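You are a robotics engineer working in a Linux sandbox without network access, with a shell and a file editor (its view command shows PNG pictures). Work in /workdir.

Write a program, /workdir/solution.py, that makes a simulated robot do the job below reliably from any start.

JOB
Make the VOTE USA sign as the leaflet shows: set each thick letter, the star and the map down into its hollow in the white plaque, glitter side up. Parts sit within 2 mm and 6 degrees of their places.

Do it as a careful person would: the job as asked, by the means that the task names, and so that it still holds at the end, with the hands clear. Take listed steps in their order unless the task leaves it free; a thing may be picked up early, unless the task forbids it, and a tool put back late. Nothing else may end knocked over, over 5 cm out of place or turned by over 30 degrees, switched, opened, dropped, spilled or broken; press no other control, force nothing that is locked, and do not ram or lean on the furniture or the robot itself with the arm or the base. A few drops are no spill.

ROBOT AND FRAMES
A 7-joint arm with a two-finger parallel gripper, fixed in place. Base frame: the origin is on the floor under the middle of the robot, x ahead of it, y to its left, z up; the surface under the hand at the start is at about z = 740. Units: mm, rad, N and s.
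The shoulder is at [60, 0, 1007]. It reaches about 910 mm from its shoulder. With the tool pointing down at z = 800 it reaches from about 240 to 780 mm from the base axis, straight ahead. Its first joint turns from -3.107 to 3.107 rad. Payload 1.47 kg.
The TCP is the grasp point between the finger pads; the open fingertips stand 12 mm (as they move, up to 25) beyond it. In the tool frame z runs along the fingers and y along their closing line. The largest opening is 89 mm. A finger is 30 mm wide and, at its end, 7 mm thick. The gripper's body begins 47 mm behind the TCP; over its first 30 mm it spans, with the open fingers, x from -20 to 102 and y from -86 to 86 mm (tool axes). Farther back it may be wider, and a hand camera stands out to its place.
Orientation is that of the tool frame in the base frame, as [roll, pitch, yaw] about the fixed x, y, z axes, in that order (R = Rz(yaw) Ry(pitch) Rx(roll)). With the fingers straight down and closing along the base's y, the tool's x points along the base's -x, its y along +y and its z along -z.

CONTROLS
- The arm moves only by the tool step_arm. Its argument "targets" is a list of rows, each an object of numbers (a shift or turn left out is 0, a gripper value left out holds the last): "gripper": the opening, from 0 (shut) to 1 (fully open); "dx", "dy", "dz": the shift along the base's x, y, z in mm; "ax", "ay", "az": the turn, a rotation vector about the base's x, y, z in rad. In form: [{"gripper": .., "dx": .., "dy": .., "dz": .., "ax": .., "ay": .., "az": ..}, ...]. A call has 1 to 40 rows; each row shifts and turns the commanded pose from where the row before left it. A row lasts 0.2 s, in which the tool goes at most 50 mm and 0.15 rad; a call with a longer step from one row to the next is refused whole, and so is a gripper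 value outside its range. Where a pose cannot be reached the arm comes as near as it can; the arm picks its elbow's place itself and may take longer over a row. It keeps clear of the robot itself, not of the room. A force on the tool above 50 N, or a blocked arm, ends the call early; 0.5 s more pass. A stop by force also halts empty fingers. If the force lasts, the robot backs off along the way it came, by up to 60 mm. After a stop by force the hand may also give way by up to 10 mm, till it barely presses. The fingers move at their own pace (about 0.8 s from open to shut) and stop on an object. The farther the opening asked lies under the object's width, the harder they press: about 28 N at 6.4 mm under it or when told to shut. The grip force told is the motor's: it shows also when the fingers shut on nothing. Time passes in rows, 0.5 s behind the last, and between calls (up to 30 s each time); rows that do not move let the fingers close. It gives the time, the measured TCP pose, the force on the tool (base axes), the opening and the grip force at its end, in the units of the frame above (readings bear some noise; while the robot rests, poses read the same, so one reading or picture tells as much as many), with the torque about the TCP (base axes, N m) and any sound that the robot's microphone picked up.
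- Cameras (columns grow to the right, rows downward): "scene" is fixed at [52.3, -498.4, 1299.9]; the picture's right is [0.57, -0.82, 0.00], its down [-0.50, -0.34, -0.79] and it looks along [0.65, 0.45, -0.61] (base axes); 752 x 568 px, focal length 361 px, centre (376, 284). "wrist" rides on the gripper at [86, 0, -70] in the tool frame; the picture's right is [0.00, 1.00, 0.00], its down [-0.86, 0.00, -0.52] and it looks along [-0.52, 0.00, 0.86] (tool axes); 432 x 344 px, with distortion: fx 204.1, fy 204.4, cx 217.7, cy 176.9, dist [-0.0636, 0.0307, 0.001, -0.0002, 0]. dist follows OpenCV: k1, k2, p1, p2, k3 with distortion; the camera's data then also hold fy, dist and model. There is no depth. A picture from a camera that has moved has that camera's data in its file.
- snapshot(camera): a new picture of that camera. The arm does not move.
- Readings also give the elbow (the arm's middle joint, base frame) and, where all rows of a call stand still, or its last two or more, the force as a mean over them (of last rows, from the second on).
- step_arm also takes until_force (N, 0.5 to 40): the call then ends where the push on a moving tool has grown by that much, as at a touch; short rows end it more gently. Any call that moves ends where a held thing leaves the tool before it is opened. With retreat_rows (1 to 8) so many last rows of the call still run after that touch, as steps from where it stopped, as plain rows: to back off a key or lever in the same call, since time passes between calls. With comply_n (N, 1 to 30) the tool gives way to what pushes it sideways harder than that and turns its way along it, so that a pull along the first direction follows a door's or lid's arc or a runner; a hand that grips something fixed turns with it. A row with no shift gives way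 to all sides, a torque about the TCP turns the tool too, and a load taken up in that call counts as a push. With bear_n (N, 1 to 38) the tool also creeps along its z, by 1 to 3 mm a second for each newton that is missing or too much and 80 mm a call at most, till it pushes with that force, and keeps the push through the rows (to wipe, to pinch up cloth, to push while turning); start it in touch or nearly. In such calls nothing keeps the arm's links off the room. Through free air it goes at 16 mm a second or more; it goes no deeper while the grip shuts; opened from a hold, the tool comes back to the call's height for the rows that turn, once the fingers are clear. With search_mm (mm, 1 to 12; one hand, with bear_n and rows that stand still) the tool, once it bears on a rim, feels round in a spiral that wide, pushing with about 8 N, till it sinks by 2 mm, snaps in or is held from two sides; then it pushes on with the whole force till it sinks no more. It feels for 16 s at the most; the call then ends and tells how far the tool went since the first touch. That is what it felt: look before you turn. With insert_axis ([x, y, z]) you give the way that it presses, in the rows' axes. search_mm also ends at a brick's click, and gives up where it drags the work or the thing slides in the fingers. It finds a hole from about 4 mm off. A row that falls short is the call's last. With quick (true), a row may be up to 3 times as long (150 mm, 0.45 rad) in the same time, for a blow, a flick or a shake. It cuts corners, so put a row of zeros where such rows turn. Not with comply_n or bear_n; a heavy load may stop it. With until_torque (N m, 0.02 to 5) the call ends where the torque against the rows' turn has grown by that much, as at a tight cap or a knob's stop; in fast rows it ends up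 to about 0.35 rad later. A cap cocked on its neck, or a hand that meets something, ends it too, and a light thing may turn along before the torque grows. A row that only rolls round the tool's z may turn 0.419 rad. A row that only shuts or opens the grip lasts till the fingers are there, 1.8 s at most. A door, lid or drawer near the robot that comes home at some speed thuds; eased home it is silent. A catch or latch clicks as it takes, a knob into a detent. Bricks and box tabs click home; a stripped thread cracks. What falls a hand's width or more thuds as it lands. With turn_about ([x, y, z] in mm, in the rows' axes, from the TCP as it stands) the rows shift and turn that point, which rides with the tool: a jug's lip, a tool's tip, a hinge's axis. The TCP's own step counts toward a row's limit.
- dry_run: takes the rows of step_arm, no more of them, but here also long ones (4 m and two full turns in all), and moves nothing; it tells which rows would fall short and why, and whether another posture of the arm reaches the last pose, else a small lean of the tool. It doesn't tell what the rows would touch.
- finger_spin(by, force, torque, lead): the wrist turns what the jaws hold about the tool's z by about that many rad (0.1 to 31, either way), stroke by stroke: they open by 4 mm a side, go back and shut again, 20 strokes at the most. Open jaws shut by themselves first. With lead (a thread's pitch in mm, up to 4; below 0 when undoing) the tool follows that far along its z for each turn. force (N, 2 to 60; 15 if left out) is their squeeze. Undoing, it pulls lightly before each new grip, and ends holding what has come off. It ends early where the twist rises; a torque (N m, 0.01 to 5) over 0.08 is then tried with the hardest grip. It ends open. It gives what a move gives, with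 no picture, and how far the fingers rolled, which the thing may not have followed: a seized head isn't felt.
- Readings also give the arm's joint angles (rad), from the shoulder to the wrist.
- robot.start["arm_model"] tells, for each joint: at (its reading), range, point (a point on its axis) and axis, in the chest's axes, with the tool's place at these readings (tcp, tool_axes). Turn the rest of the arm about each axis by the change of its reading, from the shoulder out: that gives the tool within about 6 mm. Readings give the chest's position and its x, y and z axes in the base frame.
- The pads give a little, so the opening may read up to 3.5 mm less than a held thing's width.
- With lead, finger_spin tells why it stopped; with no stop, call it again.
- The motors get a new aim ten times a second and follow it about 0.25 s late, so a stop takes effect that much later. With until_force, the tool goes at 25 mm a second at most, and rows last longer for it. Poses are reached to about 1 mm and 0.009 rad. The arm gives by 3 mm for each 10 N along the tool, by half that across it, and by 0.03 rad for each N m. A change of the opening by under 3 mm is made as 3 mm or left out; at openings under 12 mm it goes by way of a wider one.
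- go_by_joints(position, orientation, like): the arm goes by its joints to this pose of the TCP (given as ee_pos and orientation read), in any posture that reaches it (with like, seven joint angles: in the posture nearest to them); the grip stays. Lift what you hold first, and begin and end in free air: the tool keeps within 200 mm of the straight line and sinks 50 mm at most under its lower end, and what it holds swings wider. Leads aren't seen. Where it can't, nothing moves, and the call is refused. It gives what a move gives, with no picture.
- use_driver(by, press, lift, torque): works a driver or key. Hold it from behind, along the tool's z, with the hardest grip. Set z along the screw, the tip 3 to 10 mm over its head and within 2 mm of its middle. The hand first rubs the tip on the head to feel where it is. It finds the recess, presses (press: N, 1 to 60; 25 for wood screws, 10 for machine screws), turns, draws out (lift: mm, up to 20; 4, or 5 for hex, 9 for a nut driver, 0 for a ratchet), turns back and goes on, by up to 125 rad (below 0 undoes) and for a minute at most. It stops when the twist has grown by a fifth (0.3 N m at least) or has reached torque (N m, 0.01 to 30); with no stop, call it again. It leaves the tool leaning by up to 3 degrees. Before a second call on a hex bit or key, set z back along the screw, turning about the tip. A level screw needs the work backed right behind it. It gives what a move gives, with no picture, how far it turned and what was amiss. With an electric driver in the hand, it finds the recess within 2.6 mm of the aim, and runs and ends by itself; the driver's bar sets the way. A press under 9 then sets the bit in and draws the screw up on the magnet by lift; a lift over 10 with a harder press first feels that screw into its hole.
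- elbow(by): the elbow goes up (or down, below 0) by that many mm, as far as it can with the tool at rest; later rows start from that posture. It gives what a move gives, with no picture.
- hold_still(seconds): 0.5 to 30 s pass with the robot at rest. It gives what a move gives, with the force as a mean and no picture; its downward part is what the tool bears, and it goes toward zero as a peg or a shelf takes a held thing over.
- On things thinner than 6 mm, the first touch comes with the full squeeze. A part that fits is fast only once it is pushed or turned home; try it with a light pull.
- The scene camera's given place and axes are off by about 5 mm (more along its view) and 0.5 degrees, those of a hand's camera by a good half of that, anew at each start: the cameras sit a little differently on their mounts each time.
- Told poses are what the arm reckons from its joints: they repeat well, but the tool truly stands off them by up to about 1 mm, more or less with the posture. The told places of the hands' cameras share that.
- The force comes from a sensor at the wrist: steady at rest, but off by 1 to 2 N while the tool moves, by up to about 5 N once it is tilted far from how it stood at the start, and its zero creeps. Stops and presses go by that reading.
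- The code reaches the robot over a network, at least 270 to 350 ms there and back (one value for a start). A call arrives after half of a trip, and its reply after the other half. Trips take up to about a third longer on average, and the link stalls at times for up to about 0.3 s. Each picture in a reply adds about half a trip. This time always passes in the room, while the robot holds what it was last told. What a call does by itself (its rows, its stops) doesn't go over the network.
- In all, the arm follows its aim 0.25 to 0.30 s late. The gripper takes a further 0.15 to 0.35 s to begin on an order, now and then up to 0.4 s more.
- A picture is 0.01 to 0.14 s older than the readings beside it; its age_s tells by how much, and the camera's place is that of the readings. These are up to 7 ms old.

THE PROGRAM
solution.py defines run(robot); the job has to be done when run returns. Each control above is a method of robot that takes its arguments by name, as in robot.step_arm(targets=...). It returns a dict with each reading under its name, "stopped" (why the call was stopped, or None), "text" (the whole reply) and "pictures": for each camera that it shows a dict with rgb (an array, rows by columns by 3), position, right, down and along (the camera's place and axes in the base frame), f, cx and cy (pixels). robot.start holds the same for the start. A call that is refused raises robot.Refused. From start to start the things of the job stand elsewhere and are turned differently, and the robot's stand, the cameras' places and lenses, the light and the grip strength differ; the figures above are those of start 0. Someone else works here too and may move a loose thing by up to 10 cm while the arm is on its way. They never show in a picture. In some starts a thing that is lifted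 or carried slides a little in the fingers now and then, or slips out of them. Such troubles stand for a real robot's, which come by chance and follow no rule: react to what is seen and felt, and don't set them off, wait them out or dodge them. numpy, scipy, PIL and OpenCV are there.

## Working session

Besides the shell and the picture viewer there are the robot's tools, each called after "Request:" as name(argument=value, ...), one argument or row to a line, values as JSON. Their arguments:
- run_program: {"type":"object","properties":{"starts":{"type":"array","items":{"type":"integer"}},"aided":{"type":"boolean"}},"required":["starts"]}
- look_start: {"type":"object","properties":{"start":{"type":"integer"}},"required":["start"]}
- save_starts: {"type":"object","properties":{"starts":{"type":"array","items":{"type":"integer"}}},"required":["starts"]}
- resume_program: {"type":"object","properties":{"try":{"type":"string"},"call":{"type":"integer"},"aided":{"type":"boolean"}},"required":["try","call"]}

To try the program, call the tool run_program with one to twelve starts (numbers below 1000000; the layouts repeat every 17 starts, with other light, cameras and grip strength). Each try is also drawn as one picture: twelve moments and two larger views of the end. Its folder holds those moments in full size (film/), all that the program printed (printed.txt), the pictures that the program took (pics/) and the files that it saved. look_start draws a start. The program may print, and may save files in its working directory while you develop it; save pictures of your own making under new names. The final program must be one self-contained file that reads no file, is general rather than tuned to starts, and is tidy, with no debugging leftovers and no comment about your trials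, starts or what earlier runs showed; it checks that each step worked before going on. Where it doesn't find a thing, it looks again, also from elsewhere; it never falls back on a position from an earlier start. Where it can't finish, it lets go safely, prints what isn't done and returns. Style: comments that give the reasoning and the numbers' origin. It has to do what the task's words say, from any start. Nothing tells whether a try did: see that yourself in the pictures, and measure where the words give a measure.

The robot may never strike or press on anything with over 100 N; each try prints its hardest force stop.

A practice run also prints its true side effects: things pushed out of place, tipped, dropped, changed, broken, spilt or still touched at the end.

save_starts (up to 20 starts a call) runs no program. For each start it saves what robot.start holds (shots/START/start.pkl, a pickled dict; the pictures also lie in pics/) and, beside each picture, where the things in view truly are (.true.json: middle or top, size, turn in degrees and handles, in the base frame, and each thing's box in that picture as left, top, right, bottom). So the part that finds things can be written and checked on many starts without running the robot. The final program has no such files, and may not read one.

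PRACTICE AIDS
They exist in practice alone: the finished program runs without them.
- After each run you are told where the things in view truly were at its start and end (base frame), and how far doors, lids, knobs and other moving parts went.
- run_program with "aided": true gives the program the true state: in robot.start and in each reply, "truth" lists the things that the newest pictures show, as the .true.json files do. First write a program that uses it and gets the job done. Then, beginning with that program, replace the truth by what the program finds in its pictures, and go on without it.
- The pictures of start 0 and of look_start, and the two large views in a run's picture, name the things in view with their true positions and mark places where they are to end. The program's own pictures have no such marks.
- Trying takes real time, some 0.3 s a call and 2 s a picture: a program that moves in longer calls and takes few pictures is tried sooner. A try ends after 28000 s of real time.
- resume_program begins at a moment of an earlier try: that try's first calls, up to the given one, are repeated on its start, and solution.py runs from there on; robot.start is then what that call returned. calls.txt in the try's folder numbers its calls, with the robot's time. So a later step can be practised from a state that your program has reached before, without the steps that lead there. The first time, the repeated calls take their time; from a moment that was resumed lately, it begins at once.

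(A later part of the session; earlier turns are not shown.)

```bash
cd /workdir; sed -n 296,324p dev/src/80_job.py; cat dev/src/70_arm.py dev/src/50_parts.py dev/src/99_debug.py
```

```text
        cost = costs.min(0) + 6 * abs(grips.tool[:, 4]) - 0.4 * grips.firmness + 0.03 * grips.width
        good = np.isfinite(cost) & (grips.firmness > 3)
        return Grip(*(column[good] for column in grips)), cost[good], twists[costs.argmin(0)][good]

    def setting_grip(self, part):
        """The best grip by which a part can be taken where it lies and set into its hollow:
        (tool pose, width, turn of the part against its hollow), or None."""
        grips, there, twists = self.setting_costs(part)
        poses, here = self.grip_costs(grips, self.loose[part].pose, self.room.z, SLACK, self.things(but=part))
        if not np.isfinite(here).any():
            return None
        k = np.argmin(here + there)
        return poses[k], grips.width[k], twists[k]

    def shifting_grip(self, part, seen, tips=SHIFTING_TIPS, slack=SLACK):
        """The best of all grips by which a part can be taken where it is seen: (tool pose, width), or None."""
        grips = grips_of(part, SHIFTING_TILTS, tips)
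        poses, cost = self.grip_costs(grips, seen.pose, seen.top - PART_HEIGHT, slack, self.things(but=part))
        cost += 4 * abs(grips.tool[:, 4]) - 0.4 * grips.firmness + 0.02 * grips.width
        k = np.argmin(cost)
        return (poses[k], grips.width[k]) if np.isfinite(cost[k]) else None

    def roomy_poses(self, part, seen, tool, width):
        """Poses on free table, the best first, to which a part that is gripped with the tool at this
        pose can be carried, and where it can then be taken by a grip that sets it into its hollow."""
        others = self.things(but=part)
        spots = placed(corners(np.arange(-900, -60, 15), np.arange(55, 330, 15), [self.room.z]), self.room.table)
        free = np.min([shape.distance(spots, pose) for shape, pose, _ in others], 0) - part.radius
        free = np.minimum(free, self.room.gap(spots) - part.radius - 10)


# ---------------------------------------------------------------- the arm

TOUCH = 3.5  # N; the force reading is off by up to 2 N while the tool moves
COARSE = 0.75  # the arm rounds its aim to steps of 1 mm and 0.009 rad, so it may miss by this much


class Slipped(Exception):
    """The held part has left the fingers."""


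class Arm:
    """Moves by tool poses. step_arm only takes steps from the last commanded pose, so that is kept."""

    def __init__(self, robot):
        self.robot, self.reading = robot, robot.start
        self.mount = np.zeros(6)
        self.lean = np.zeros(3)  # a small turn on top of the aim, see settle
        self.gripped = None  # the opening at which a part is held
        # The last joint tells on which side of its stop the wrist is.
        self.aim = np.r_[0, 0, 0, bearing(self.position) - self.reading["joint angles"][6], 0]
        self.aim, self.aim_axes = self.pose, self.rotation
        told = robot.start["pictures"]["wrist"]["position"]
        self.camera = (np.asarray(told) - self.position) @ self.rotation

    @property
    def position(self):
        return np.array(self.reading["ee_pos"], float)

    @property
    def rotation(self):
        return Rotation.from_euler("xyz", self.reading["orientation"]).as_matrix()

    @property
    def opening(self):
        return self.reading["opening"]

    @property
    def pose(self):
        axes = self.rotation
        yaw = np.arctan2(axes[0, 1], -axes[1, 1])
        return np.r_[self.position, self.aim[3] + wrap(yaw - self.aim[3]), np.arcsin(axes[2, 0])]

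    def leaning_axes(self, pose):
        return Rotation.from_rotvec(self.lean).as_matrix() @ tool_axes(pose)

    def move(self, goal, step=40.0, **options):
        """Go straight to a pose; False if the arm was stopped or fell short."""
        goal = np.array(goal, float)
        change = goal - self.aim
        count = int(max(np.linalg.norm(change[:3]) / step, np.linalg.norm(change[3:]) / 0.13)) + 1
        rows = []
        for pose in np.linspace(self.aim, goal, count + 1)[1:]:
            axes = self.leaning_axes(pose)
            turn = Rotation.from_matrix(axes @ self.aim_axes.T).as_rotvec()
            rows.append(dict(zip(("dx", "dy", "dz", "ax", "ay", "az"),
                                 map(float, np.r_[pose[:3] - self.aim[:3], turn]))))
            self.aim, self.aim_axes = pose, axes
        rows.append({})  # the arm follows its aim late
        return all(self.take(self.robot.step_arm(targets=rows[first:first + 40], **options))
                   for first in range(0, len(rows), 40))

    def take(self, reading):
        """Take in the reply to a move; False if the arm was stopped or fell short."""
        self.reading = reading
        short = reading["stopped"] or "out of reach" in reading["text"]
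        if short:  # the commanded pose is now where the tool got to
            self.aim, self.aim_axes = self.pose, self.rotation
        if self.gripped and (self.opening < self.gripped - 8 or "left the tool" in str(short)):
            raise Slipped
        return not short

    def go(self, goal, step=40.0):
        """A long move, in stages. As the hand turns, the elbow wanders sideways by about 0.15 rad
        for each rad; unless it is raised again in between, the forearm ends up against the wall."""
        stages = int(np.linalg.norm(goal[3:] - self.aim[3:]) / 0.8) + 1
        for pose in np.linspace(self.aim, goal, stages + 1)[1:]:
            arrived = self.move(pose, step)
            sideways = unit(bearing(wrist_of(self.pose)[0]) + np.pi / 2)
            if abs((self.reading["elbow"] - SHOULDER)[:2] @ sideways) > 30:
                self.take(self.robot.elbow(by=300))
            if not arrived:
                return False
        return True

    def lift_to(self, z):
        return self.move(np.r_[self.aim[:2], z, self.aim[3:]], step=15)

    def lower_to(self, z, step=2.0):
        """Go down gently; False if something was touched before."""
        aim = self.aim
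        if self.move(np.r_[aim[:2], z, aim[3:]], step=step, until_force=TOUCH):
            return True
        # After a touch the commanded pose stays on the rows' line.
        self.aim, self.aim_axes = np.r_[aim[:2], self.position[2], aim[3:]], self.leaning_axes(aim)
        return False

    def settle(self, goal, point=None):
        """Bring x, y and yaw to the goal's, as nearly as the arm's steps allow.

        A point well beyond the TCP can be placed between the steps, by leaning the tool by a degree
        at most: one step of turn moves the underside of a held part by only 0.3 mm.
        """
        fine = point is not None
        point = point if fine else np.zeros(3)
        for _ in range(8):
            lever = self.rotation @ point
            miss = (goal[:3] + tool_axes(goal) @ point - self.position - lever) * [1, 1, 0]
            turn = goal[3] - self.pose[3]
            turn = turn if abs(turn) > 0.0055 else 0
            if np.linalg.norm(miss) < (0.25 if fine else COARSE) and not turn:
                return
            miss += np.cross(self.lean, lever) * [1, 1, 0]  # as it would be without the lean
            if np.linalg.norm(miss) > COARSE:
                self.lean, shift = np.zeros(3), 0.8 * miss
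            else:
                self.lean, shift = np.cross(lever, miss) / max(lever @ lever, 1), np.zeros(3)
            if not self.move(self.aim + np.r_[shift, turn, 0]):
                return

    def open_to(self, opening):
        self.gripped = None
        self.reading = self.robot.step_arm(targets=[{"gripper": float(min(opening / FULL_OPENING, 1))}])

    def grip(self):
        self.open_to(0)
        self.gripped = self.opening

    def look(self):
        picture = self.robot.snapshot(camera="wrist")["pictures"]["wrist"]
        return View(picture, self.mount, (self.position, self.rotation, self.opening))


# ---------------------------------------------------------------- seeing parts

PART_STEP = 0.06  # the least step in face_image that counts as an edge

Sighting = collections.namedtuple("Sighting", "pose top share")


def part_contrast(view, gold):
    """An image that is high on a part's top. Ratios of colours take out the camera's colour cast.

    The star and the map are hardly more coloured than the table; they stand out by being brighter
    than their own sides and the shade round their feet.
    """
    r, g, b = np.log(view.rgb + 20).transpose(2, 0, 1)
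    return r + g / 2 - b if gold else 2 * r - g


def match_parts(view, parts, centre, half, top, res):
    """For each part the grid, scores and yaws of Grid.match round this centre."""
    grid = Grid(centre, half + 40, res, top)
    rises = {gold: grid.rises(view, part_contrast(view, gold), 0.1)[0] for gold in (True, False)}
    near = np.linalg.norm(grid.xy - centre[:2], axis=-1) <= half
    matches = {}
    for part in parts:
        score, yaw = grid.match(rises[part.gold], part, part.yaws)
        matches[part] = score * near, yaw
    return grid, matches


def face_image(view, part, x):
    """Linear light that is 1 on the top of a part at x (see draw_level), with the sparkle cut off.

    For gold, so much blue is taken away that the grey table and the letter's sides go to zero.
    """
    light = (view.rgb / 255) ** 2.2
    image = light[..., :2].mean(-1)
    points, normals = part.edge(2.0)
    if part.gold:
        around = draw_level(view, np.vstack([points + k * normals for k in (3, 6, 9)]), x)[None]
        grey = np.median((sample(image, around) + 1e-3) / (sample(light[..., 2], around) + 1e-3))
        image = image - 1.1 * grey * light[..., 2]
    face = np.median(sample(image, draw_level(view, points - 2.5 * normals, x)[None]))
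    return np.float32(np.minimum(image / max(face, 2e-3), 1.1))


def fit_part(views, part, pose, top, play=0.01, reaches=(4, 2, 1.5)):
    """Fit a part's top face. Its height may change by about play per pixel of error."""
    points, normals = part.edge(1.0)
    guess = np.r_[pose, top]
    shots = [(view, face_image(view, part, guess), points, normals) for view in views]
    turn = 0.001 if part.name == "O" else 1
    x, counts = fit_outline(shots, draw_level, guess, [20, 20, turn, play], reaches, PART_STEP)
    return Sighting(x[:3], x[3], np.min(counts[:, 1] / np.maximum(counts[:, 0], len(points) / 2)))


def spot_fallen(views, part, centre, z):
    """Sightings, the likeliest first, of a part that has fallen on something; z is the table's.

    Its top is then between 9 mm (leaning) and 28 mm (on seated letters) higher than on the table.
    The pale parts are darker than the plaque but lighter than its hollows, so only lines count.
    """
    found = []
    for top in z + PART_HEIGHT + np.arange(9, 29, 4.5):
        grid = Grid(centre, 150, 1.5, top)
        if part.gold:
            rises, seen = zip(*(grid.rises(view, part_contrast(view, True), 0.1) for view in views))
            rises = np.sum(rises, 0) / (np.sum(seen, 0)[..., None] + 0.3)
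            score, yaw = grid.match(rises, part, part.yaws)
        else:
            score, yaw = grid.match_lines(2 * grid.lines(views, 0.15), part, part.yaws)
        for _ in range(3):
            pose, best = grid.peak(score, yaw)
            found.append(Sighting(pose, top, best))
            score[np.linalg.norm(grid.xy - pose[:2], axis=-1) < 12] = 0
    found.sort(key=lambda seen: -seen.share)
    return [seen for k, seen in enumerate(found) if seen.share > 0.3
            and all(np.linalg.norm(seen.pose[:2] - better.pose[:2]) > 8 for better in found[:k])]

import pickle, time, sys, traceback, inspect
np.set_printoptions(suppress=True, precision=2, linewidth=200)
LOG=[]; OUT=open('notes.txt','w'); CTX={}
def note(*a):
    j=CTX.get('job')
    print('%5.0f'%(j.arm.reading['time'] if j else 0),*[round(float(x),2) if isinstance(x,(float,np.floating)) else x for x in a],file=OUT,flush=True)
def callers(n=3): 
    f=sys._getframe(2); o=[]
    while f and len(o)<n:
        if f.f_code.co_name not in('g','<genexpr>'): o.append(f.f_code.co_name)
        f=f.f_back
    return '/'.join(o)
def look(self):
    r=self.robot.snapshot(camera='wrist'); j=CTX['job']
    tag=callers()
    LOG.append(dict(tag=tag,pic=r['pictures']['wrist'],truth=r.get('truth'),mount=self.mount,r={k:v for k,v in self.reading.items() if k not in('pictures','truth')},hold=j.hold and (j.hold.part.name,)+tuple(j.hold[1:]),top=j.top,plaque=j.plaque,seated=[p.name for p in j.seated],loose={p.name:tuple(s) for p,s in j.loose.items()},room=j.room and (j.room.table,j.room.z,j.room.leaflet)))
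    note('#%d'%(len(LOG)-1),tag,self.pose)
    return View(r['pictures']['wrist'], self.mount, (self.position, self.rotation, self.opening))
Arm.look=look
_move=Arm.move
def move(self,goal,*a,**k):
    c=callers(3); j=CTX['job']; CTX['n']=CTX.get('n',0)+c.startswith('settle')
    if 'lower_to/insert' in c and j.hold: CTX['s']=turned((self.position+self.rotation@j.hold.origin)[:2]-j.home(j.hold.part)[:2],-self.pose[3])
    try: ok=_move(self,goal,*a,**k)
    except Slipped:
        note('SLIP',j.hold and j.hold.part.name,c,self.pose,self.opening,self.reading['stopped']); raise
    st=self.reading['stopped'] or ''
    if 'leant' in self.reading['text']: note('STOP LEANT',c,self.pose,self.reading['joint angles'],[x for x in self.reading['text'].split('\n') if 'leant' in x])
    if 'lower_to/insert' in c and k.get('step')==1 and j.hold:
        p=self.position+self.rotation@j.hold.origin; h=j.home(j.hold.part); yaw=self.pose[3]+j.hold.heading
        per=2*np.pi/j.hold.part.symmetry
        note('TOUCH',j.hold.part.name,'%.2f %.2f %.2f %.2f'%(*turned(p[:2]-h[:2],-self.pose[3]),np.degrees((yaw-h[2]+per/2)%per-per/2),p[2]-j.top+6),CTX.pop('n',0),'from %.2f %.2f'%tuple(CTX['s']),'' if 'changed by' in st else st[:200] or 'NOSTOP')
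    elif not ok and not ('changed by' in st and ('feel' in c or 'set_down' in c)): note('STOP',c,self.pose-goal,self.reading['force'],self.opening,st[:200],'reach' if 'out of reach' in self.reading['text'] else '')
    if c.startswith('drag'): note('  dragmove',self.pose-goal,self.reading['force'])
    return ok
Arm.move=move
def spy(name,show=lambda r:r,quiet=lambda r:False):
    if not hasattr(Job,name): return
    f=getattr(Job,name)
    def g(self,*a,**k):
        r=f(self,*a,**k)
        if not quiet(r): note('  ',name,*[x.name for x in a if isinstance(x,Part)],show(r))
        return r
    setattr(Job,name,g)
_fit=fit_part
def fit_part(views,part,*a,**k):
    r=_fit(views,part,*a,**k); c=callers(1); j=CTX['job']
    if c=='recognise': CTX.setdefault('f',[]).append('%s%.2f'%(part.name,r.share))
    else: note('   fit',c,part.name,relative(r.pose,j.arm.pose[[0,1,3]])*[1,1,57.3],r.top-j.top,r.share)
    return r
spy('recognise',lambda r:(len(r),' '.join(CTX.pop('f',[]))))
for n in 'pick insert is_seated place shift set_down setting_grip shifting_grip rescue retrieve drag dragging_way'.split(): spy(n)
spy('feel',lambda r:r and r-CTX['job'].top); spy('track_plaque',quiet=lambda r:r); spy('travel',quiet=lambda r:r); spy('locate',quiet=lambda r:r)
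_sf=spot_fallen
def spot_fallen(views,part,centre,z):
    r=_sf(views,part,centre,z); t=[t for l in LOG[-len(views):] for t in l['truth'] or [] if 'thick' in t['name'] and (' %s letter'%part.name.lower() in t['name'] or part.name in t['name'])]
    LOG[-1]['fallen']=(part.name,len(views),centre)
    note('FALLEN',part.name,t and (t[0]['centre'],t[0]['yaw'],t[0]['tilt']),*['(%.0f %.0f %.0f y%.0f s%.2f)'%(*s.pose[:2],s.top-8,np.degrees(s.pose[2]),s.share) for s in r[:3]]); return r
spot_fallen=spot_fallen
_init=Job.__init__
def init(self,robot):
    CTX['job']=self; _init(self,robot)
Job.__init__=init
_run=run
def run(robot):
    try: _run(robot)
    except Exception: traceback.print_exc(); traceback.print_exc(file=OUT)
    finally:
        j=CTX['job']; note('END',''.join(p.name for p in j.seated),j.top,'cpu',time.process_time())
        pickle.dump(LOG,open('log.pkl','wb'))
```

```bash
cd /workdir; cat dev/src/60_plan.py dev/src/30_plaque.py
```

```text
# ---------------------------------------------------------------- where the hand can go
# A tool pose is [x, y, z, yaw, tilt]. Yaw is the direction in which the camera stands out; tilt
# swings the fingers towards that side, so that their closing line always stays level.

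MARGIN = 10.0  # kept between the hand and the walls or the leaflet
TIGHT = 5.0  # the same where a part leaves no choice
HOVER = 70.0  # TCP over the table on the way: a carried part clears seated ones by 10 mm
WRIST_TURN = 2.65  # of the last joint's 3.05 rad; nearer its stop the arm swings the elbow down
WRIST_BEND = 0.25  # a wrist that gets straighter than this may flip over
WRIST_REACH = 638.0  # shoulder to wrist, of 649 mm with the arm stretched


def tool_axes(poses):
    """Rotation matrices of tool poses."""
    ahead, up = at_height(unit(poses[..., 3]), 0), np.array([0.0, 0.0, 1.0])
    c, s = np.cos(poses[..., 4:5]), np.sin(poses[..., 4:5])
    x, z = c * ahead + s * up, s * ahead - c * up
    return np.stack([x, np.cross(z, x), z], -1)


def to_base(poses, points):
    """Tool-frame points in the base frame, for each of the poses."""
    return poses[..., None, :3] + points @ np.swapaxes(tool_axes(poses), -1, -2)


def bearing(poses):
    return np.arctan2(poses[..., 1] - SHOULDER[1], poses[..., 0] - SHOULDER[0])


def unwound(poses):
    """The same poses with the yaw that the wrist reaches without passing its stop."""
    poses = np.array(poses, float)
    poses[..., 3] = bearing(poses) + wrap(poses[..., 3] - bearing(poses))
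    return poses


def wrist_of(poses):
    """Where the wrist is with the elbow up, the axis about which it bends, and how far it is bent.

    From the arm's model: the wrist lies 247 mm behind the TCP and 76 mm off the tool's axis; it is
    351 mm from the elbow and that 298 mm from the shoulder; the forearm points 0.22 rad lower still.
    """
    axis = tool_axes(poses)[..., 2]
    flange = poses[..., :3] - 247 * axis
    wrist = flange - 76 * at_height(unit(bearing(flange)), 0)
    for _ in range(3):
        outward, far = unit(bearing(wrist)), np.linalg.norm(wrist - SHOULDER, axis=-1, keepdims=True)
        pitch = (np.arcsin((wrist - SHOULDER)[..., 2:] / far) - 0.22
                 - np.arccos(np.clip((351 ** 2 + far ** 2 - 298 ** 2) / (2 * 351 * far), -1, 1)))
        hinge = np.cross(np.concatenate([outward * np.cos(pitch), np.sin(pitch)], -1), axis)
        bend = hinge[..., 1] * outward[..., 0] - hinge[..., 0] * outward[..., 1]
        hinge /= np.linalg.norm(hinge, axis=-1, keepdims=True) + 1e-9
        wrist = flange - 76 * np.cross(axis, hinge)
    return wrist, hinge, bend


def reachable(poses, slack=0.0):
    wrist, _, bend = wrist_of(poses)
    stretch = np.linalg.norm(wrist - SHOULDER, axis=-1)
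    turn = abs(poses[..., 3] - bearing(poses)) + 0.8 * abs(poses[..., 4])
    return ((stretch < WRIST_REACH + 6 * slack) & (stretch > 170)
            & (turn < WRIST_TURN + 0.15 * slack) & (bend > WRIST_BEND - 0.05 * slack))


# Balls that cover the hand: x, y, z and radius in the tool frame, and the share of the opening by
# which they move along y. They are the fingers, knuckles, body, side box, camera and flange.
HAND_BALLS = np.array(
    [(0, side * 5, z, 17, side / 2) for side in (1, -1) for z in (8, -20)]
    + [(0, side * 27, -50, 21, side / 2) for side in (1, -1)]
    + [(0, side * y, z, r, 0) for side in (1, -1) for y, z, r in ((26, -72, 30), (18, -120, 38))]
    + [(-38, 0, -85, 22, 0), (-38, 0, -108, 22, 0), (86, 0, -78, 23, 0), (55, 0, -95, 22, 0)]
    + [(0, 42, -160, 16, 0), (0, -42, -160, 16, 0), (0, 0, -170, 44, 0), (0, 0, -215, 48, 0), (0, 0, -260, 52, 0)])


class Room:
    """The table's frame and height, and the leaflet's pose (None if there is none)."""

    def __init__(self, table, z, leaflet):
        self.table, self.z, self.leaflet = table, z, leaflet

    def inset(self, xy):
        """How far points lie inside the table's edges."""
        u, v = np.moveaxis(local(xy, self.table), -1, 0)
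        return np.minimum(-u, np.minimum(v, TABLE_DEPTH - v))

    def gap(self, points):
        """A lower bound of the distance to the walls and the leaflet."""
        u, v, _ = np.moveaxis(local(points, self.table), -1, 0)
        door_frame = np.hypot(np.maximum(-u, 0), np.maximum(v + 20, 0))  # stands proud of the wall
        gap = np.minimum(np.minimum(WALL_GAP - u, TABLE_DEPTH - v), door_frame)
        if self.leaflet is None:
            return gap
        # A wedge without an end on the left, where the next job's leaflet stands in the same row.
        u, v, z = np.moveaxis(local(points, self.leaflet) - [0, 0, self.z], -1, 0)
        before = z * np.sin(LEAFLET_LEAN) - v * np.cos(LEAFLET_LEAN)
        beside = u - LEAFLET_SIZE[0] / 2
        above = z - LEAFLET_SIZE[1] * np.cos(LEAFLET_LEAN)
        return np.minimum(gap, np.hypot(np.maximum(beside, 0), np.maximum(np.maximum(before, above), 0)))

    def clearance(self, poses, opening):
        """The least gap round the hand and wrist. All but the fingers also stay over the work."""
        spread = np.multiply.outer(opening, HAND_BALLS[:, 4:] * [0, 1, 0])
        centres, radii = to_base(poses, HAND_BALLS[:, :3] + spread), HAND_BALLS[:, 3]
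        gaps = self.gap(centres) - radii
        over = centres[..., 4:, 2] - radii[4:] - (self.z + PLAQUE_HEIGHT)
        # The wrist's housing stands out 88 mm to the right; the elbow's wandering adds up to 12 mm.
        wrist, hinge, _ = wrist_of(poses)
        housing = np.minimum(self.gap(wrist) - 70, self.gap(wrist - 45 * hinge) - 55)
        return np.minimum(np.minimum(gaps.min(-1), over.min(-1)), housing)

    def route(self, start, goal, opening, carrying):
        """Poses to go through from start to goal, or None.

        If the straight way is blocked, the hand slides to a roomy spot, turns there and slides on.
        A carried part stays low and over the table, so that a slip does no harm.
        """
        here, there = self.clearance(np.array([start, goal]), opening)
        least = min(MARGIN, here, there) - 2
        if there < TIGHT - 2:
            return None

        def free(a, b):
            count = int(np.max(abs(b - a) / [8, 8, 8, 0.06, 0.06])) + 2
            poses = np.linspace(a, b, count)[1:]
            return reachable(poses, 1).all() and self.clearance(poses, opening).min() > least

        if free(start, goal):
            return [goal]
        level = max(start[2], goal[2])
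        heights = [level] if carrying else [level, level + 90, max(level, self.z + 310)]
        spots = placed(corners(np.arange(-940, -50, 40), np.arange(50, 400, 40), heights), self.table)
        # A lane beside the leaflet has to be entered and left along its middle.
        mouths = turned(corners([0], np.arange(-240, 0, 40), [0]), self.table[2])
        spots = np.vstack([spots, start[:3] + mouths, goal[:3] + mouths])
        way = np.linalg.norm(spots - start[:3], axis=1) + np.linalg.norm(spots - goal[:3], axis=1)
        spots = spots[np.argsort(way)]
        for share in ((0.5, 0.5), (0, 1)):
            turns = [start[3:] + part * (goal[3:] - start[3:]) for part in share]
            first, second = (np.c_[spots, np.tile(turn, (len(spots), 1))] for turn in turns)
            roomy = np.minimum(self.clearance(first, opening), self.clearance(second, opening)) > least
            for a, b in zip(first[roomy], second[roomy]):
                if free(start, a) and free(b, goal) and free(a, b):
                    return [a, goal] if share[0] == share[1] else [a, b, goal]
        return None

    def viewpoints(self, target, height, camera, yaw_now):
        """Tool poses at this height, or higher, that look down on a point, the best first.

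        camera is the camera's place in the tool frame.
        """
        aside = np.vstack([[0, 0]] + [r * unit(np.arange(12) * np.pi / 6) for r in (0.2, 0.4, 0.6, 0.8)])
        poses = np.array([(*offset, z, yaw, tilt) for offset in aside for z in (height, height + 60)
                          for yaw in np.radians(np.arange(0, 360, 15)) for tilt in (0, 0.25, 0.5, 0.7)])
        axes, slant = tool_axes(poses), np.linalg.norm(poses[:, :2], axis=1)
        eye = axes @ camera
        sight = np.c_[-poses[:, :2], -np.ones(len(poses))]
        poses[:, :2] = target[:2] + poses[:, :2] * (poses[:, 2:3] + eye[:, 2:] - target[2]) - eye[:, :2]
        poses = unwound(poses)
        # The camera looks 0.54 rad inwards; its picture is clear from 0.15 to 0.65 rad.
        x, y, z = np.einsum("ni,nij->jn", sight, axes)
        inwards = np.arctan2(-x, z)
        gap = self.clearance(poses, FULL_OPENING)
        good = reachable(poses) & (gap > MARGIN) & (inwards > 0.15) & (inwards < 0.65) & (abs(y) < 0.45 * z)
        cost = (6 * slant + 1.5 * poses[:, 4] + 0.4 * abs(poses[:, 3] - yaw_now) + 10 / np.maximum(gap, 1)
                + 0.04 * (poses[:, 2] - height))
        return poses[good][np.argsort(cost[good])]


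# ---------------------------------------------------------------- grips

SLACK = 5.0  # between a pad and the part on the way down
SETTING_TIPS = 7.5  # fingertips over a part's underside: they end 1.5 mm over the plaque
SHIFTING_TIPS = 3.5  # the same for a part that is only moved on the table
SETTING_TILTS = (0.0, 0.2, -0.2)  # up to 0.2 rad the pads still bear on their full width
SHIFTING_TILTS = (0.0, 0.2, -0.2, 0.35, -0.35, 0.5, 0.62, 0.75, 0.87)
DRAGGING_TILTS = (0.0, 0.2, -0.2, 0.35, -0.35, 0.5, -0.5, 0.62, 0.75, 0.87)

# tool: the tool's pose in the part's frame, with z from the part's underside. firmness: by how many
# mm the two pads' contacts overlap along the pads; below zero only friction keeps the part from turning.
Grip = collections.namedtuple("Grip", "tool width firmness")


def pad_span(tilt, tip, depth):
    """Middle (from the TCP, along the yaw) and half length of a level cut through a pad, depth
    above its lowest corner."""
    if tilt == 0:
        return 0.0, FINGER_WIDTH / 2
    side, slope = np.sign(tilt), np.tan(abs(tilt))
    corner = tip * np.sin(tilt) - side * FINGER_WIDTH / 2 * np.cos(tilt)
    back, on = depth * slope, min(depth / slope, FINGER_WIDTH / np.cos(tilt) - depth * slope)
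    return corner + side * (on - back) / 2, (on + back) / 2


@functools.cache
def grips_of(part, tilts, tips):
    """All ways in which the flat pads hold this part without wedging it out."""
    outline, normals = trace(part.outer, 0.4)
    grips = []
    for yaw in np.radians(np.arange(0, 360, 6)):
        (along, across), facing = turned(outline, -yaw).T, turned(normals, -yaw)[:, 1]
        for tilt, shift in itertools.product(tilts, (0, -4, 4, -8, 8)):
            depth = PART_HEIGHT - tips - 2.5
            under = abs(along - shift) <= pad_span(tilt, 0, depth)[1]
            high, low = across[under].max(), across[under].min()
            one = under & (across > high - 0.4) & (facing > 0.92)
            other = under & (across < low + 0.4) & (facing < -0.92)
            if not (one.any() and other.any()):
                continue
            firmness = min(along[one].max() - along[other].min(), along[other].max() - along[one].min())
            if firmness < -4:
                continue
            tip = fingertip(high - low)
            xy = turned([shift - pad_span(tilt, tip, depth)[0], (high + low) / 2], yaw)
            z = tips + tip * np.cos(tilt) + FINGER_WIDTH / 2 * abs(np.sin(tilt))
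            grips.append((*xy, z, yaw, tilt, high - low, min(firmness, 8) - 0.25 * abs(shift)))
    grips = np.array(grips)
    return Grip(grips[:, :5], grips[:, 5], grips[:, 6])


def tool_for(tool, pose, underside):
    """Base-frame tool poses from tool poses in the frame of a part."""
    poses = placed(tool, pose)
    poses[..., 2] += underside
    poses[..., 3] += pose[2]
    return unwound(poses)


def finger_gap(poses, openings, things):
    """The least level distance from the fingers to the things (shape, pose, top) that reach up to them."""
    rim = [(x, y, z) for x in np.linspace(-15, 15, 7) for y, z in ((0, 0), (7, 0), (14, -12), (0, -12), (14, -24))]
    points = np.array(rim) + np.stack([0 * openings, openings / 2, fingertip(openings)], -1)[:, None]
    points = to_base(poses, np.concatenate([points, points * [1, -1, 1]], 1))
    gap = np.full(len(poses), 80.0)
    for shape, pose, top in things:
        near = np.linalg.norm(poses[:, :2] - pose[:2], axis=1) < shape.radius + 90
        distance = np.where(points[near, :, 2] < top + 1, shape.distance(points[near], pose), 80)
        gap[near] = np.minimum(gap[near], distance.min(1))
    return gap


# ---------------------------------------------------------------- the plaque

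WHITE_STEP = 0.1  # the least step that counts as an edge of something white


def spot_plaque(view, centre, half, top):
    """The plaque's rough pose within half of centre, and how well it matches."""
    grid = Grid(centre, half + PLAQUE.radius, 2.5, top)
    rises, _ = grid.rises(view, view.whiteness(), 3 * WHITE_STEP)
    return grid.peak(*grid.match(rises, PLAQUE, np.radians(np.arange(0, 360, 3))))


def plaque_edge(empty):
    """The rim and the hollows of these parts."""
    return Shape(PLAQUE_RIM, [part.hollow for part in empty]).edge(2.5)


def fit_plaque(views, pose, top, empty=PARTS, reaches=(6, 3, 2, 2)):
    """The plaque's exact pose and height, and the counts of fit_outline."""
    shots = [(view, view.light(), *plaque_edge(empty)) for view in views]
    x, counts = fit_outline(shots, draw_level, np.r_[pose, top], [50, 50, 1, 1], reaches, WHITE_STEP)
    return x[:3], x[3], counts.sum(0)


def calibrate(views, pose, top, mount, reaches):
    """Fit the plaque and the wrist camera's mount together.

    Views at different yaws tell the camera's offset from the tool's axis, tilted ones its height.
    Gives the plaque's pose and height, the mount, and each view's share of matching edge.
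    """
    shots = [(view, view.light(), *plaque_edge(PARTS)) for view in views]
    freedom = [100, 100, 1, 0.01] + [2] * 3 + [0.3] * 3
    x, counts = fit_outline(shots, draw_level, np.r_[pose, top, mount], freedom, reaches, WHITE_STEP)
    return x[:3], x[3], x[4:], counts[:, 1] / np.maximum(counts[:, 0], 1)
```

```bash
cd /workdir; cat dev/src/20_view.py dev/src/40_room.py; cat dev/sum.sh dev/t23.py dev/t16.py dev/lib.py dev/ed.py
```

```text
# ---------------------------------------------------------------- the hand's shape (tool frame)

FINGER_WIDTH = 30.0
FINGER_END = 7.0  # thickness of a finger's last 13 mm; above that it is twice as thick
FULL_OPENING = 88.9


def fingertip(opening):
    """How far the fingertips stand beyond the TCP: they swing on links 55 mm long."""
    sideways = 35.5 - (FULL_OPENING - opening) / 2
    return 12.0 + np.sqrt(55.0 ** 2 - sideways ** 2) - 42.0


def corners(xs, ys, zs):
    return np.array(list(itertools.product(xs, ys, zs)), float)


def finger_blocks(opening):
    """Convex blocks that cover both fingers and their links, as measured in pictures."""
    inner, tip, half = opening / 2, fingertip(opening), FINGER_WIDTH / 2
    blocks = [corners((-half, half), (inner, inner + FINGER_END), (tip, tip - 38)),
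              corners((-half, half), (inner, inner + 2 * FINGER_END), (tip - 12, tip - 45)),
              np.vstack([corners((-19, 19), (inner + 2, inner + 19), (tip - 38,)),
                         corners((-19, 19), (8, inner + 50), (-52,))])]
    return blocks + [block * [1, -1, 1] for block in blocks]


# ---------------------------------------------------------------- pictures


class View:
    """One picture and the camera that took it.

    mount corrects the told camera pose: a shift (mm) and a turn (in 1/200 rad, so that both act
    alike at working distance) in the camera's own axes. hand is the tool's position, rotation and
    opening, for blanking out the fingers.
    """

    def __init__(self, picture, mount=np.zeros(6), hand=None):
        self.rgb = np.asarray(picture["rgb"], np.float32)
        self.told = np.asarray(picture["position"], float)
        self.told_axes = np.array([picture["right"], picture["down"], picture["along"]], float).T
        self.focal = np.array([picture["f"], picture.get("fy", picture["f"])], float)
        # The told centre counts from the picture's corner, array indices from a pixel's middle.
        self.centre = np.array([picture["cx"], picture["cy"]], float) - 0.5
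        self.dist = picture.get("dist", np.zeros(5))
        self.hand = hand
        self.set_mount(mount)

    def pose(self, mount):
        return (self.told + self.told_axes @ mount[:3],
                self.told_axes @ Rotation.from_rotvec(mount[3:] / 200).as_matrix())

    def set_mount(self, mount):
        self.position, self.axes = self.pose(mount)
        blind = np.zeros(self.rgb.shape[:2], np.uint8)
        if self.hand:
            position, rotation, opening = self.hand
            for block in finger_blocks(opening):
                pixels = self.project(block @ rotation.T + position, limit=np.inf)
                cv2.fillConvexPoly(blind, cv2.convexHull(np.round(pixels).astype(np.int32)), 1)
            blind[-16:] = 1  # the gripper's body
            margin = 5 if mount.any() else 25  # before calibration the fingers' place is vague
            blind = cv2.dilate(blind, np.ones((margin, margin), np.uint8))
        self.clear = np.pad(1 - blind[2:-2, 2:-2], 2).astype(np.float32)

    def project(self, points, mount=None, limit=3.0):
        """Pixels of base-frame points; those behind or far beside the camera get -1000."""
        position, axes = (self.position, self.axes) if mount is None else self.pose(mount)
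        q = (points - position) @ axes
        depth = np.maximum(q[..., 2], 1.0)
        x, y = q[..., 0] / depth, q[..., 1] / depth
        outside = (q[..., 2] < 1) | (x * x + y * y > limit)
        r2 = np.minimum(x * x + y * y, 3.0)
        k1, k2, p1, p2, k3 = self.dist
        gain = 1 + r2 * (k1 + r2 * (k2 + r2 * k3))
        bent = np.stack([x * gain + 2 * p1 * x * y + p2 * (r2 + 2 * x * x),
                         y * gain + 2 * p2 * x * y + p1 * (r2 + 2 * y * y)], -1)
        return np.where(outside[..., None], -1000.0, bent * self.focal + self.centre)

    def sees(self, pixels):
        return cv2.remap(self.clear, np.float32(pixels), None, cv2.INTER_NEAREST) > 0.5

    def whiteness(self):
        """High on white only: hollows, parts and the table each lack at least one colour."""
        return np.log(self.rgb.min(axis=2) + 20)

    def light(self):
        """Linear red, 1 on white. The lens blurs linear light, so edges lie true only in that."""
        return (self.rgb[..., 0] / max(np.percentile(self.rgb[..., 0], 97), 1)) ** 2


def sample(image, pixels):
    return cv2.remap(image, np.float32(pixels), None, cv2.INTER_CUBIC,
                     borderMode=cv2.BORDER_REPLICATE)


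def correlate(image, kernel):
    return cv2.filter2D(np.float32(image), -1, np.float32(kernel), borderType=cv2.BORDER_CONSTANT)


def best_yaws(yaws, scores_at):
    best, best_yaw = -np.inf, 0.0
    for yaw in yaws:
        scores = scores_at(yaw)
        best, best_yaw = np.maximum(best, scores), np.where(scores > best, yaw, best_yaw)
    return best, best_yaw


class Grid:
    """A level square of base-frame points on which pictures are laid out as seen from above."""

    def __init__(self, centre, half, res, z):
        steps = np.arange(-int(half / res), int(half / res) + 1) * res
        self.xy = np.stack(np.meshgrid(centre[0] + steps, centre[1] + steps), -1)
        self.points = at_height(self.xy, z)
        self.res = res

    def rises(self, view, image, floor, blur=1.0):
        """Which way the image rises at each point, and where the view sees the grid at all.

        The vectors have length 1 on a clear edge and fade where the step is under floor, so that
        neither the light nor a glare decides how well a shape matches.
        """
        pixels = view.project(self.points)
        seen = ndimage.binary_erosion(view.sees(pixels), iterations=2)
        flat = cv2.GaussianBlur(sample(image, pixels), (0, 0), blur)
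        slope = np.stack(np.gradient(flat)[::-1], -1) * (2.5 * blur)  # a sharp step's height
        size = np.sqrt(np.sum(slope ** 2, -1, keepdims=True) + floor ** 2)
        return slope / size * seen[..., None], seen

    def lines(self, views, floor):
        """The edges in the grid's plane, whichever side is lighter, as complex numbers of twice
        their angle. Such an edge falls on the same points in all views; others smear."""
        total, count = 0, 0.5
        for view, colour in itertools.product(views, range(3)):
            rises, seen = self.rises(view, np.log(view.rgb[..., colour] + 20), floor)
            total, count = total + (rises @ [1, 1j]) ** 2, count + seen
        return total / count

    def match(self, rises, shape, yaws):
        """For each point, the best score up to 1 of a shape that is higher inside, and its yaw.

        The score is the mean rise across the outline. By the divergence theorem that equals a sum
        over the shape's area, which makes it a single correlation per yaw.
        """
        source = -np.gradient(rises[..., 0], axis=1) - np.gradient(rises[..., 1], axis=0)
        length = len(shape.edge(self.res)[0])
        return best_yaws(yaws, lambda yaw: correlate(source, shape.stencil(yaw, self.res) / length))

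    def match_lines(self, lines, shape, yaws):
        """The same for a shape that is lighter or darker than what is round it, and plain inside."""
        def score(yaw):
            stencil = shape.stencil(yaw, self.res)
            slope = np.gradient(stencil, axis=1) + 1j * np.gradient(stencil, axis=0)
            outline = slope ** 2 / (abs(slope) + 1e-6) / abs(slope).sum()
            inside = cv2.erode(stencil, np.ones((3, 3)))
            return (correlate(lines.real, outline.real) + correlate(lines.imag, outline.imag)
                    - 0.5 * correlate(abs(lines), inside / inside.sum()))

        return best_yaws(yaws, score)

    def peak(self, score, yaw):
        at = np.unravel_index(np.argmax(score), score.shape)
        return np.r_[self.xy[at], yaw[at]], float(score[at])


def find_steps(view, image, draw, points, normals, reach):
    """Look across an outline, up to reach pixels, for the steepest fall along its normals.

    draw turns outline points into pixels. Gives the pixels found, the normals in the picture,
    the height of each step, and which points could be seen.
    """
    at = draw(points)
    along = draw(points + 0.1 * normals[:, ::-1] * [1, -1]) - at
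    across = along[:, ::-1] * [1, -1] / (np.linalg.norm(along, axis=1, keepdims=True) + 1e-9)
    across *= np.sign(np.sum(across * (draw(points + 0.1 * normals) - at), 1, keepdims=True))
    offsets = np.arange(-reach - 1, reach + 1.01, 0.25)
    pixels = at[:, None] + offsets[:, None] * across[:, None]
    profile = sample(image, pixels)
    fall = profile[:, :-8] - profile[:, 8:]  # over two pixels
    rows, k = np.arange(len(at)), np.argmax(fall, 1)
    inner = np.clip(k, 1, fall.shape[1] - 2)
    before, top, after = (fall[rows, inner + i] for i in (-1, 0, 1))
    offset = offsets[inner + 4] + 0.125 * (before - after) / np.minimum(before - 2 * top + after, -1e-6)
    return at + offset[:, None] * across, across, top * (k == inner), view.sees(pixels).all(1)


def fit_outline(shots, draw, guess, freedom, reaches, floor):
    """Fit the parameters of draw(view, points, parameters) to the edges in several pictures.

    shots lists (view, image, points, normals). freedom tells how far each parameter may stray from
    the guess at the cost of one pixel's error; steps under floor are ignored. Gives the
    parameters and, for each shot, the number of points seen and of those that lie on an edge.
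    """
    # One more parameter takes up the pixels by which blur and glow swell a bright thing.
    prior, stiffness = np.r_[guess, 0.0], 1 / np.r_[freedom, 0.3] ** 2
    x = prior.copy()
    for reach in reaches:
        marks = []
        for view, image, points, normals in shots:
            found, across, step, seen = find_steps(
                view, image, lambda p: draw(view, p, x[:-1]), points, normals, reach)
            good = seen & (step > floor)
            marks.append((view, points[good], found[good], across[good], seen.sum()))

        def misses(y):
            return [np.sum((draw(view, points, y[:-1]) - found) * across, 1) + y[-1]
                    for view, points, found, across, _ in marks]

        miss = np.concatenate(misses(x))
        slopes = np.stack([np.concatenate(misses(x + 1e-3 * nudge)) - miss
                           for nudge in np.eye(len(x))], 1) / 1e-3
        change = np.zeros(len(x))
        for _ in range(6):  # Gauss-Newton with Cauchy weights, which let wrong edges fade
            weighted = slopes.T / (1 + ((miss + slopes @ change) * 5 / reach) ** 2)
            change = -np.linalg.solve(weighted @ slopes + np.diag(stiffness),
                                      weighted @ miss + stiffness * (x - prior))
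        x = x + change
    counts = [(mark[4], np.sum(abs(miss) < 0.8)) for mark, miss in zip(marks, misses(x))]
    return x[:-1], np.array(counts)


def draw_level(view, points, x):
    """For a level outline with the parameters x, y, yaw, height and perhaps the camera's mount."""
    return view.project(at_height(placed(points, x), x[3]), x[4:] if len(x) > 4 else None)


# ---------------------------------------------------------------- the room
# Things are told in the table's frame: its origin is the front right corner, u runs to the right
# along the front edge and v to the back.

SHOULDER = np.array([60.0, 0.0, 1007.0])
TABLE_DEPTH = 500.0
WALL_GAP = 20.0  # between the table's end and the side wall
LEAFLET_SIZE = (420.0, 297.0)  # an A3 sheet ...
LEAFLET_LEAN = np.radians(27)  # ... on a stand that leans back


def line_votes(views, centre, plaque, z):
    """Points of the table's plane, away from the plaque, that lie on edges, with their Grid.lines."""
    grid = Grid(centre, 750, 3, z)
    votes = grid.lines(views, 0.08)
    keep = (abs(votes) > 0.3) & (abs(local(grid.xy, plaque)) > PLAQUE_RIM.max(0) + 25).any(-1)
    return grid.xy[keep], votes[keep]


def best_line(xy, votes, angle, low, high):
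    """The longest table edge with this normal between two offsets: its offset and its length.

    The normal points onto the table, which is bare, so other edges just beyond count against it.
    """
    agree = abs(wrap(np.angle(votes) - 2 * angle)) < 0.3
    bins = np.arange(low, max(high, low + 1) + 21)
    length, busy = (ndimage.gaussian_filter1d(np.histogram(chosen @ unit(angle), bins)[0] * 9.0, 2.5)
                    for chosen in (xy[agree], xy))  # each point stands for 9 mm2
    length = length[:-20] - 0.5 * busy[20:]
    return bins[np.argmax(length)] + 0.5, length.max()


def find_front(views, plaque, z):
    """The table's front edge, the longest line between the robot and the plaque, as a frame whose
    origin is abreast of the plaque; None if there is no such line."""
    xy, votes = line_votes(views, plaque, plaque, z)

    def line(yaw):
        back = unit(yaw + np.pi / 2)
        return best_line(xy, votes, yaw + np.pi / 2, max(SHOULDER[:2] @ back, plaque[:2] @ back - 450),
                         plaque[:2] @ back - 20)

    yaw = np.arctan2(*(plaque[:2] - SHOULDER[:2])[::-1]) - np.pi / 2
    for spread, step in ((75, 0.5), (0.6, 0.1)):
        yaw = max(yaw + np.radians(np.arange(-spread, spread, step)), key=lambda a: line(a)[1])
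    offset, length = line(yaw)
    return np.r_[turned([plaque[:2] @ unit(yaw), offset], yaw), yaw] if length > 250 else None


def find_end(views, front, plaque, z):
    """The table's frame, from the longest crosswise line right of the plaque; or None."""
    xy, votes = line_votes(views, placed([300, 200], front), plaque, z)
    depth = local(xy, front)[:, 1]
    on_table = (depth > 0) & (depth < 300)
    left = front[2] + np.pi
    origin, nearest = front[:2] @ unit(left), np.min(placed(PLAQUE_RIM, plaque) @ unit(left))
    offset, length = best_line(xy[on_table], votes[on_table], left, origin - 900, nearest - 25)
    return compose(front, [origin - offset, 0, 0]) if length > 80 else None


def leaning(points):
    """Points of the leaflet's face in the frame of the middle of its bottom edge."""
    up = points[..., 1]
    return np.stack([points[..., 0], up * np.sin(LEAFLET_LEAN), up * np.cos(LEAFLET_LEAN)], -1)


def find_leaflet(views, table, z):
    """The pose of the leaflet's bottom edge, from where its white face is outlined; or None."""
    width, height = LEAFLET_SIZE
    face = np.array([[-width / 2, 0], [width / 2, 0], [width / 2, height], [-width / 2, height]])
    points, normals = trace(face, 25)
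    lower = points[:, 1] < height / 2  # higher up it stands against the pale wall
    points, normals = points[lower], normals[lower]
    probes = leaning(np.stack([points - 5 * normals, points + 5 * normals])) + [0, 0, z]
    spots = placed(corners(np.arange(-750, -200, 5), np.arange(150, 420, 5), [0]), table)
    best, best_score = None, 0.25
    for yaw in table[2] + np.radians(np.arange(-6, 6.1, 2)):
        inside, outside = turned(probes, yaw)[:, None] + spots[:, None]
        total, count = 0, 20
        for view in views:
            image, a, b = view.whiteness(), view.project(inside), view.project(outside)
            seen = view.sees(a) & view.sees(b)
            total = total + np.sum(np.tanh((sample(image, a) - sample(image, b)) / 0.3) * seen, 1)
            count = count + seen.sum(1)
        score = total / count
        if score.max() > best_score:
            best, best_score = np.r_[spots[np.argmax(score), :2], yaw], score.max()
    if best is None:
        return None
    shots = [(view, view.light(), points, normals) for view in views]
    return fit_outline(shots, lambda view, p, x: view.project(placed(leaning(p), x) + [0, 0, z]),
                       best, [5, 5, 0.03], (4, 2), WHITE_STEP)[0]

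cd /workdir/runs; for r in $1; do echo "== $r"; grep -E 'TOUCH|STOP|SLIP|DROP|FALLEN|Error|GiveUp|insert False|is_seated .* False|place .* False|shift |drag |END|pick .* False|travel False|locate|track_plaque|set_down False|rescue|retrieve' $r/notes.txt | grep -v '#' | grep -vE 'STOP lower_to/(drag|retrieve).*changed by' | cut -c1-150 | awk '{ if ($2=="TOUCH") {if ($3!=last) printf "%s:",$3; last=$3; printf "%.0f ",$7} else if ($2=="STOP"||$2=="SLIP"||$2=="END"||$2=="FALLEN"||$2~/Error|GiveUp/||$1~/Error|GiveUp/) {printf "\n   %s\n   ",$0; last=""} else {printf "[%s %s %s] ",$2,$3,$4; last=""} }' | grep -v '^ *$' | head -${2:-40}; done
from lib import *
run,name=sys.argv[1:3]; L=runlog(run); part=P[name]; ims=[]
for i,l in enumerate(L):
    if l['hold'] and l['hold'][0]==name and 'insert' in l['tag']:
        pos,R,op=hand_of(l['r']); v=V_(l); yaw=np.arctan2(R[0,1],-R[1,1]); o=pos+R@l['hold'][1]
        t=[t for t in l['truth'] if 'thick' in t['name'] and pname(t['name'])==name]
        pl,_,c=fit_plaque([v],l['plaque'],l['top'],[p for p in PARTS if p.name not in l['seated']]); h=compose(pl,part.home)
        s=fit_part([v],part,np.r_[o[:2],yaw+l['hold'][2]],o[2]+16)
        print(i,'%.0f'%l['r']['time'],'z%.0f'%pos[2],'yaw %.2f'%yaw,'op %.1f'%op,'held',o,'true',t and (t[0]['centre'],t[0]['yaw'],t[0]['tilt']),'home',h*[1,1,57.3],c,'seen',relative(s.pose,np.r_[o[:2],yaw])[:2],'%.1f %.2f'%(57.3*wrap(s.pose[2]-yaw-l['hold'][2]),s.share))
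        if pos[2]<800:
            im=cv2.resize(bright(v.rgb),None,fx=4,fy=4,interpolation=cv2.INTER_CUBIC)
            def dots(p,c):
                for q in v.project(p): cv2.circle(im,(int(q[0]*4+2),int(q[1]*4+2)),1,c,-1)
            dots(at_height(placed(part.hollow[::4],pl),l['top']),(0,255,0)); e=placed(part.edge(2)[0],np.r_[o[:2],yaw+l['hold'][2]]); dots(at_height(e,o[2]+16),(255,0,0)); dots(at_height(e,o[2]),(255,255,0))
            q=(v.project(o)*4).astype(int); ims.append(im[q[1]-130:q[1]+190,q[0]-210:q[0]+210])
save('a.png',tile(ims[:9],3))
from lib import *
import re
def picks(run):
    L=runlog(run); txt=open(f'/workdir/runs/{run}/notes.txt').read().split('\n'); out=[]; cur=None; last=None
    for line in txt:
        m=re.search(r'#(\d+) (\S+)',line)
        if m:
            i=int(m[1])
            if m[2].startswith('look_down'): last=i
            if m[2].startswith('pick/attempt') and (cur is None or cur['done'] or cur['top']!=last): cur=dict(top=last,hover=i,touch=[],done=False,run=run); out.append(cur)
        if 'TOUCH' in line and cur: w=line.split(); cur['name']=w[2]; cur['touch'].append([float(x) for x in w[3:7]])
        if re.search(r' insert (True|False)',line) and cur: cur['done']=True; cur['ok']='True' in line
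    return L,[c for c in out if c['touch'] and c.get('ok')]
def lev(l): return np.r_[l['r']['ee_pos'][:2],np.arctan2(hand_of(l['r'])[1][0,1],-hand_of(l['r'])[1][1,1])]
if __name__=='__main__':
  for run in sorted(d.split('/')[-1] for d in glob.glob('/workdir/runs/'+sys.argv[1])):
    L,C=picks(run)
    for c in C:
        p=P[c['name']]; lt,lh,lc=L[c['top']],L[c['hover']],L[c['hover']+1]; pose,top,_=lh['loose'][p.name]
        vt,vh,vc=V_(lt),V_(lh),V_(lc); f=lev(lc)
        a=fit_part([vt],p,pose,top); b=fit_part([vt,vh],p,pose,top,.3); cc=fit_part([vc],p,b.pose,top); h=fit_part([vh],p,b.pose,top); d=fit_part([vh,vc],p,b.pose,top,1); e=fit_part([vt,vh,vc],p,b.pose,top,1)
        x0=relative(b.pose,f)[0]; slant=np.linalg.norm(vt.position[:2]-pose[:2])/(vt.position[2]-top)
        print(run[-2:],p.name[:2].ljust(2),'n%2d'%len(c['touch']),'in %5.2f %5.2f'%tuple(c['touch'][-1][:2]),'| sl %.1f tv %.2f tg %5.2f dyaw %4.1f r%3.0f|'%(slant,np.arcsin(hand_of(lt['r'])[1][2,0]),np.arcsin(hand_of(lc['r'])[1][2,0]),wrap(lev(lt)[2]-f[2]),np.linalg.norm(pose[:2]-SHOULDER[:2])),*['%5.2f'%(x0-relative(s.pose,f)[0]) for s in (a,h,cc,d,e)],'z %5.2f %5.2f'%(b.top-top,e.top-top))
import glob,sys,time,pickle
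sys.path.insert(0,'/workdir/dev')
exec(''.join(open(f).read() for f in sorted(glob.glob('/workdir/dev/src/[0-8]*.py'))))
from util import tile,save,start
from data import log,T
np.set_printoptions(suppress=True,precision=2,linewidth=170)
def hand_of(r): return (np.array(r['ee_pos']),Rotation.from_euler('xyz',r['orientation']).as_matrix(),r['opening'])
def view_of(l,mount=np.zeros(6)):
    return View(l['pic'],mount if 'dist' in l['pic'] else np.zeros(6),hand_of(l['r']) if 'dist' in l['pic'] else None)
P={p.name:p for p in PARTS}
def pname(n): return n.split()[1].upper() if 'letter' in n else n.split()[2]
def tpose(t):
    p=np.r_[t['centre'][:2],np.radians(t['yaw'])]
    return compose(p,[0,-2.25,0]) if 'star' in t['name'] else p
def runlog(pat): return pickle.load(open(sorted(glob.glob(f'/workdir/runs/{pat}/log.pkl'))[-1],'rb'))
def V_(l): return view_of(l,l['mount'])
def bright(im,g=.7): return (255*(np.clip(im,0,255)/255)**g).astype(np.uint8)
def job_at(l):
    j=Job.__new__(Job); j.room=Room(*l['room']); j.plaque=l['plaque']; j.top=l['top']; j.hold=None; j.lost={}
    j.loose={P[n]:Sighting(*s) for n,s in l['loose'].items()}; j.seated=[P[n] for n in l['seated']]
    return j
class Ed:
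    def __init__(s,n): s.p='/workdir/dev/src/'+n; s.s=open(s.p).read()
    def rep(s,a,b,n=1):
        assert s.s.count(a)==n,(s.s.count(a),a); s.s=s.s.replace(a,b); open(s.p,'w').write(s.s); return s
    def between(s,a,b,new):
        i=s.s.index(a); j=s.s.index(b,i) if b else len(s.s); s.s=s.s[:i]+new+s.s[j:]; open(s.p,'w').write(s.s); return s
```

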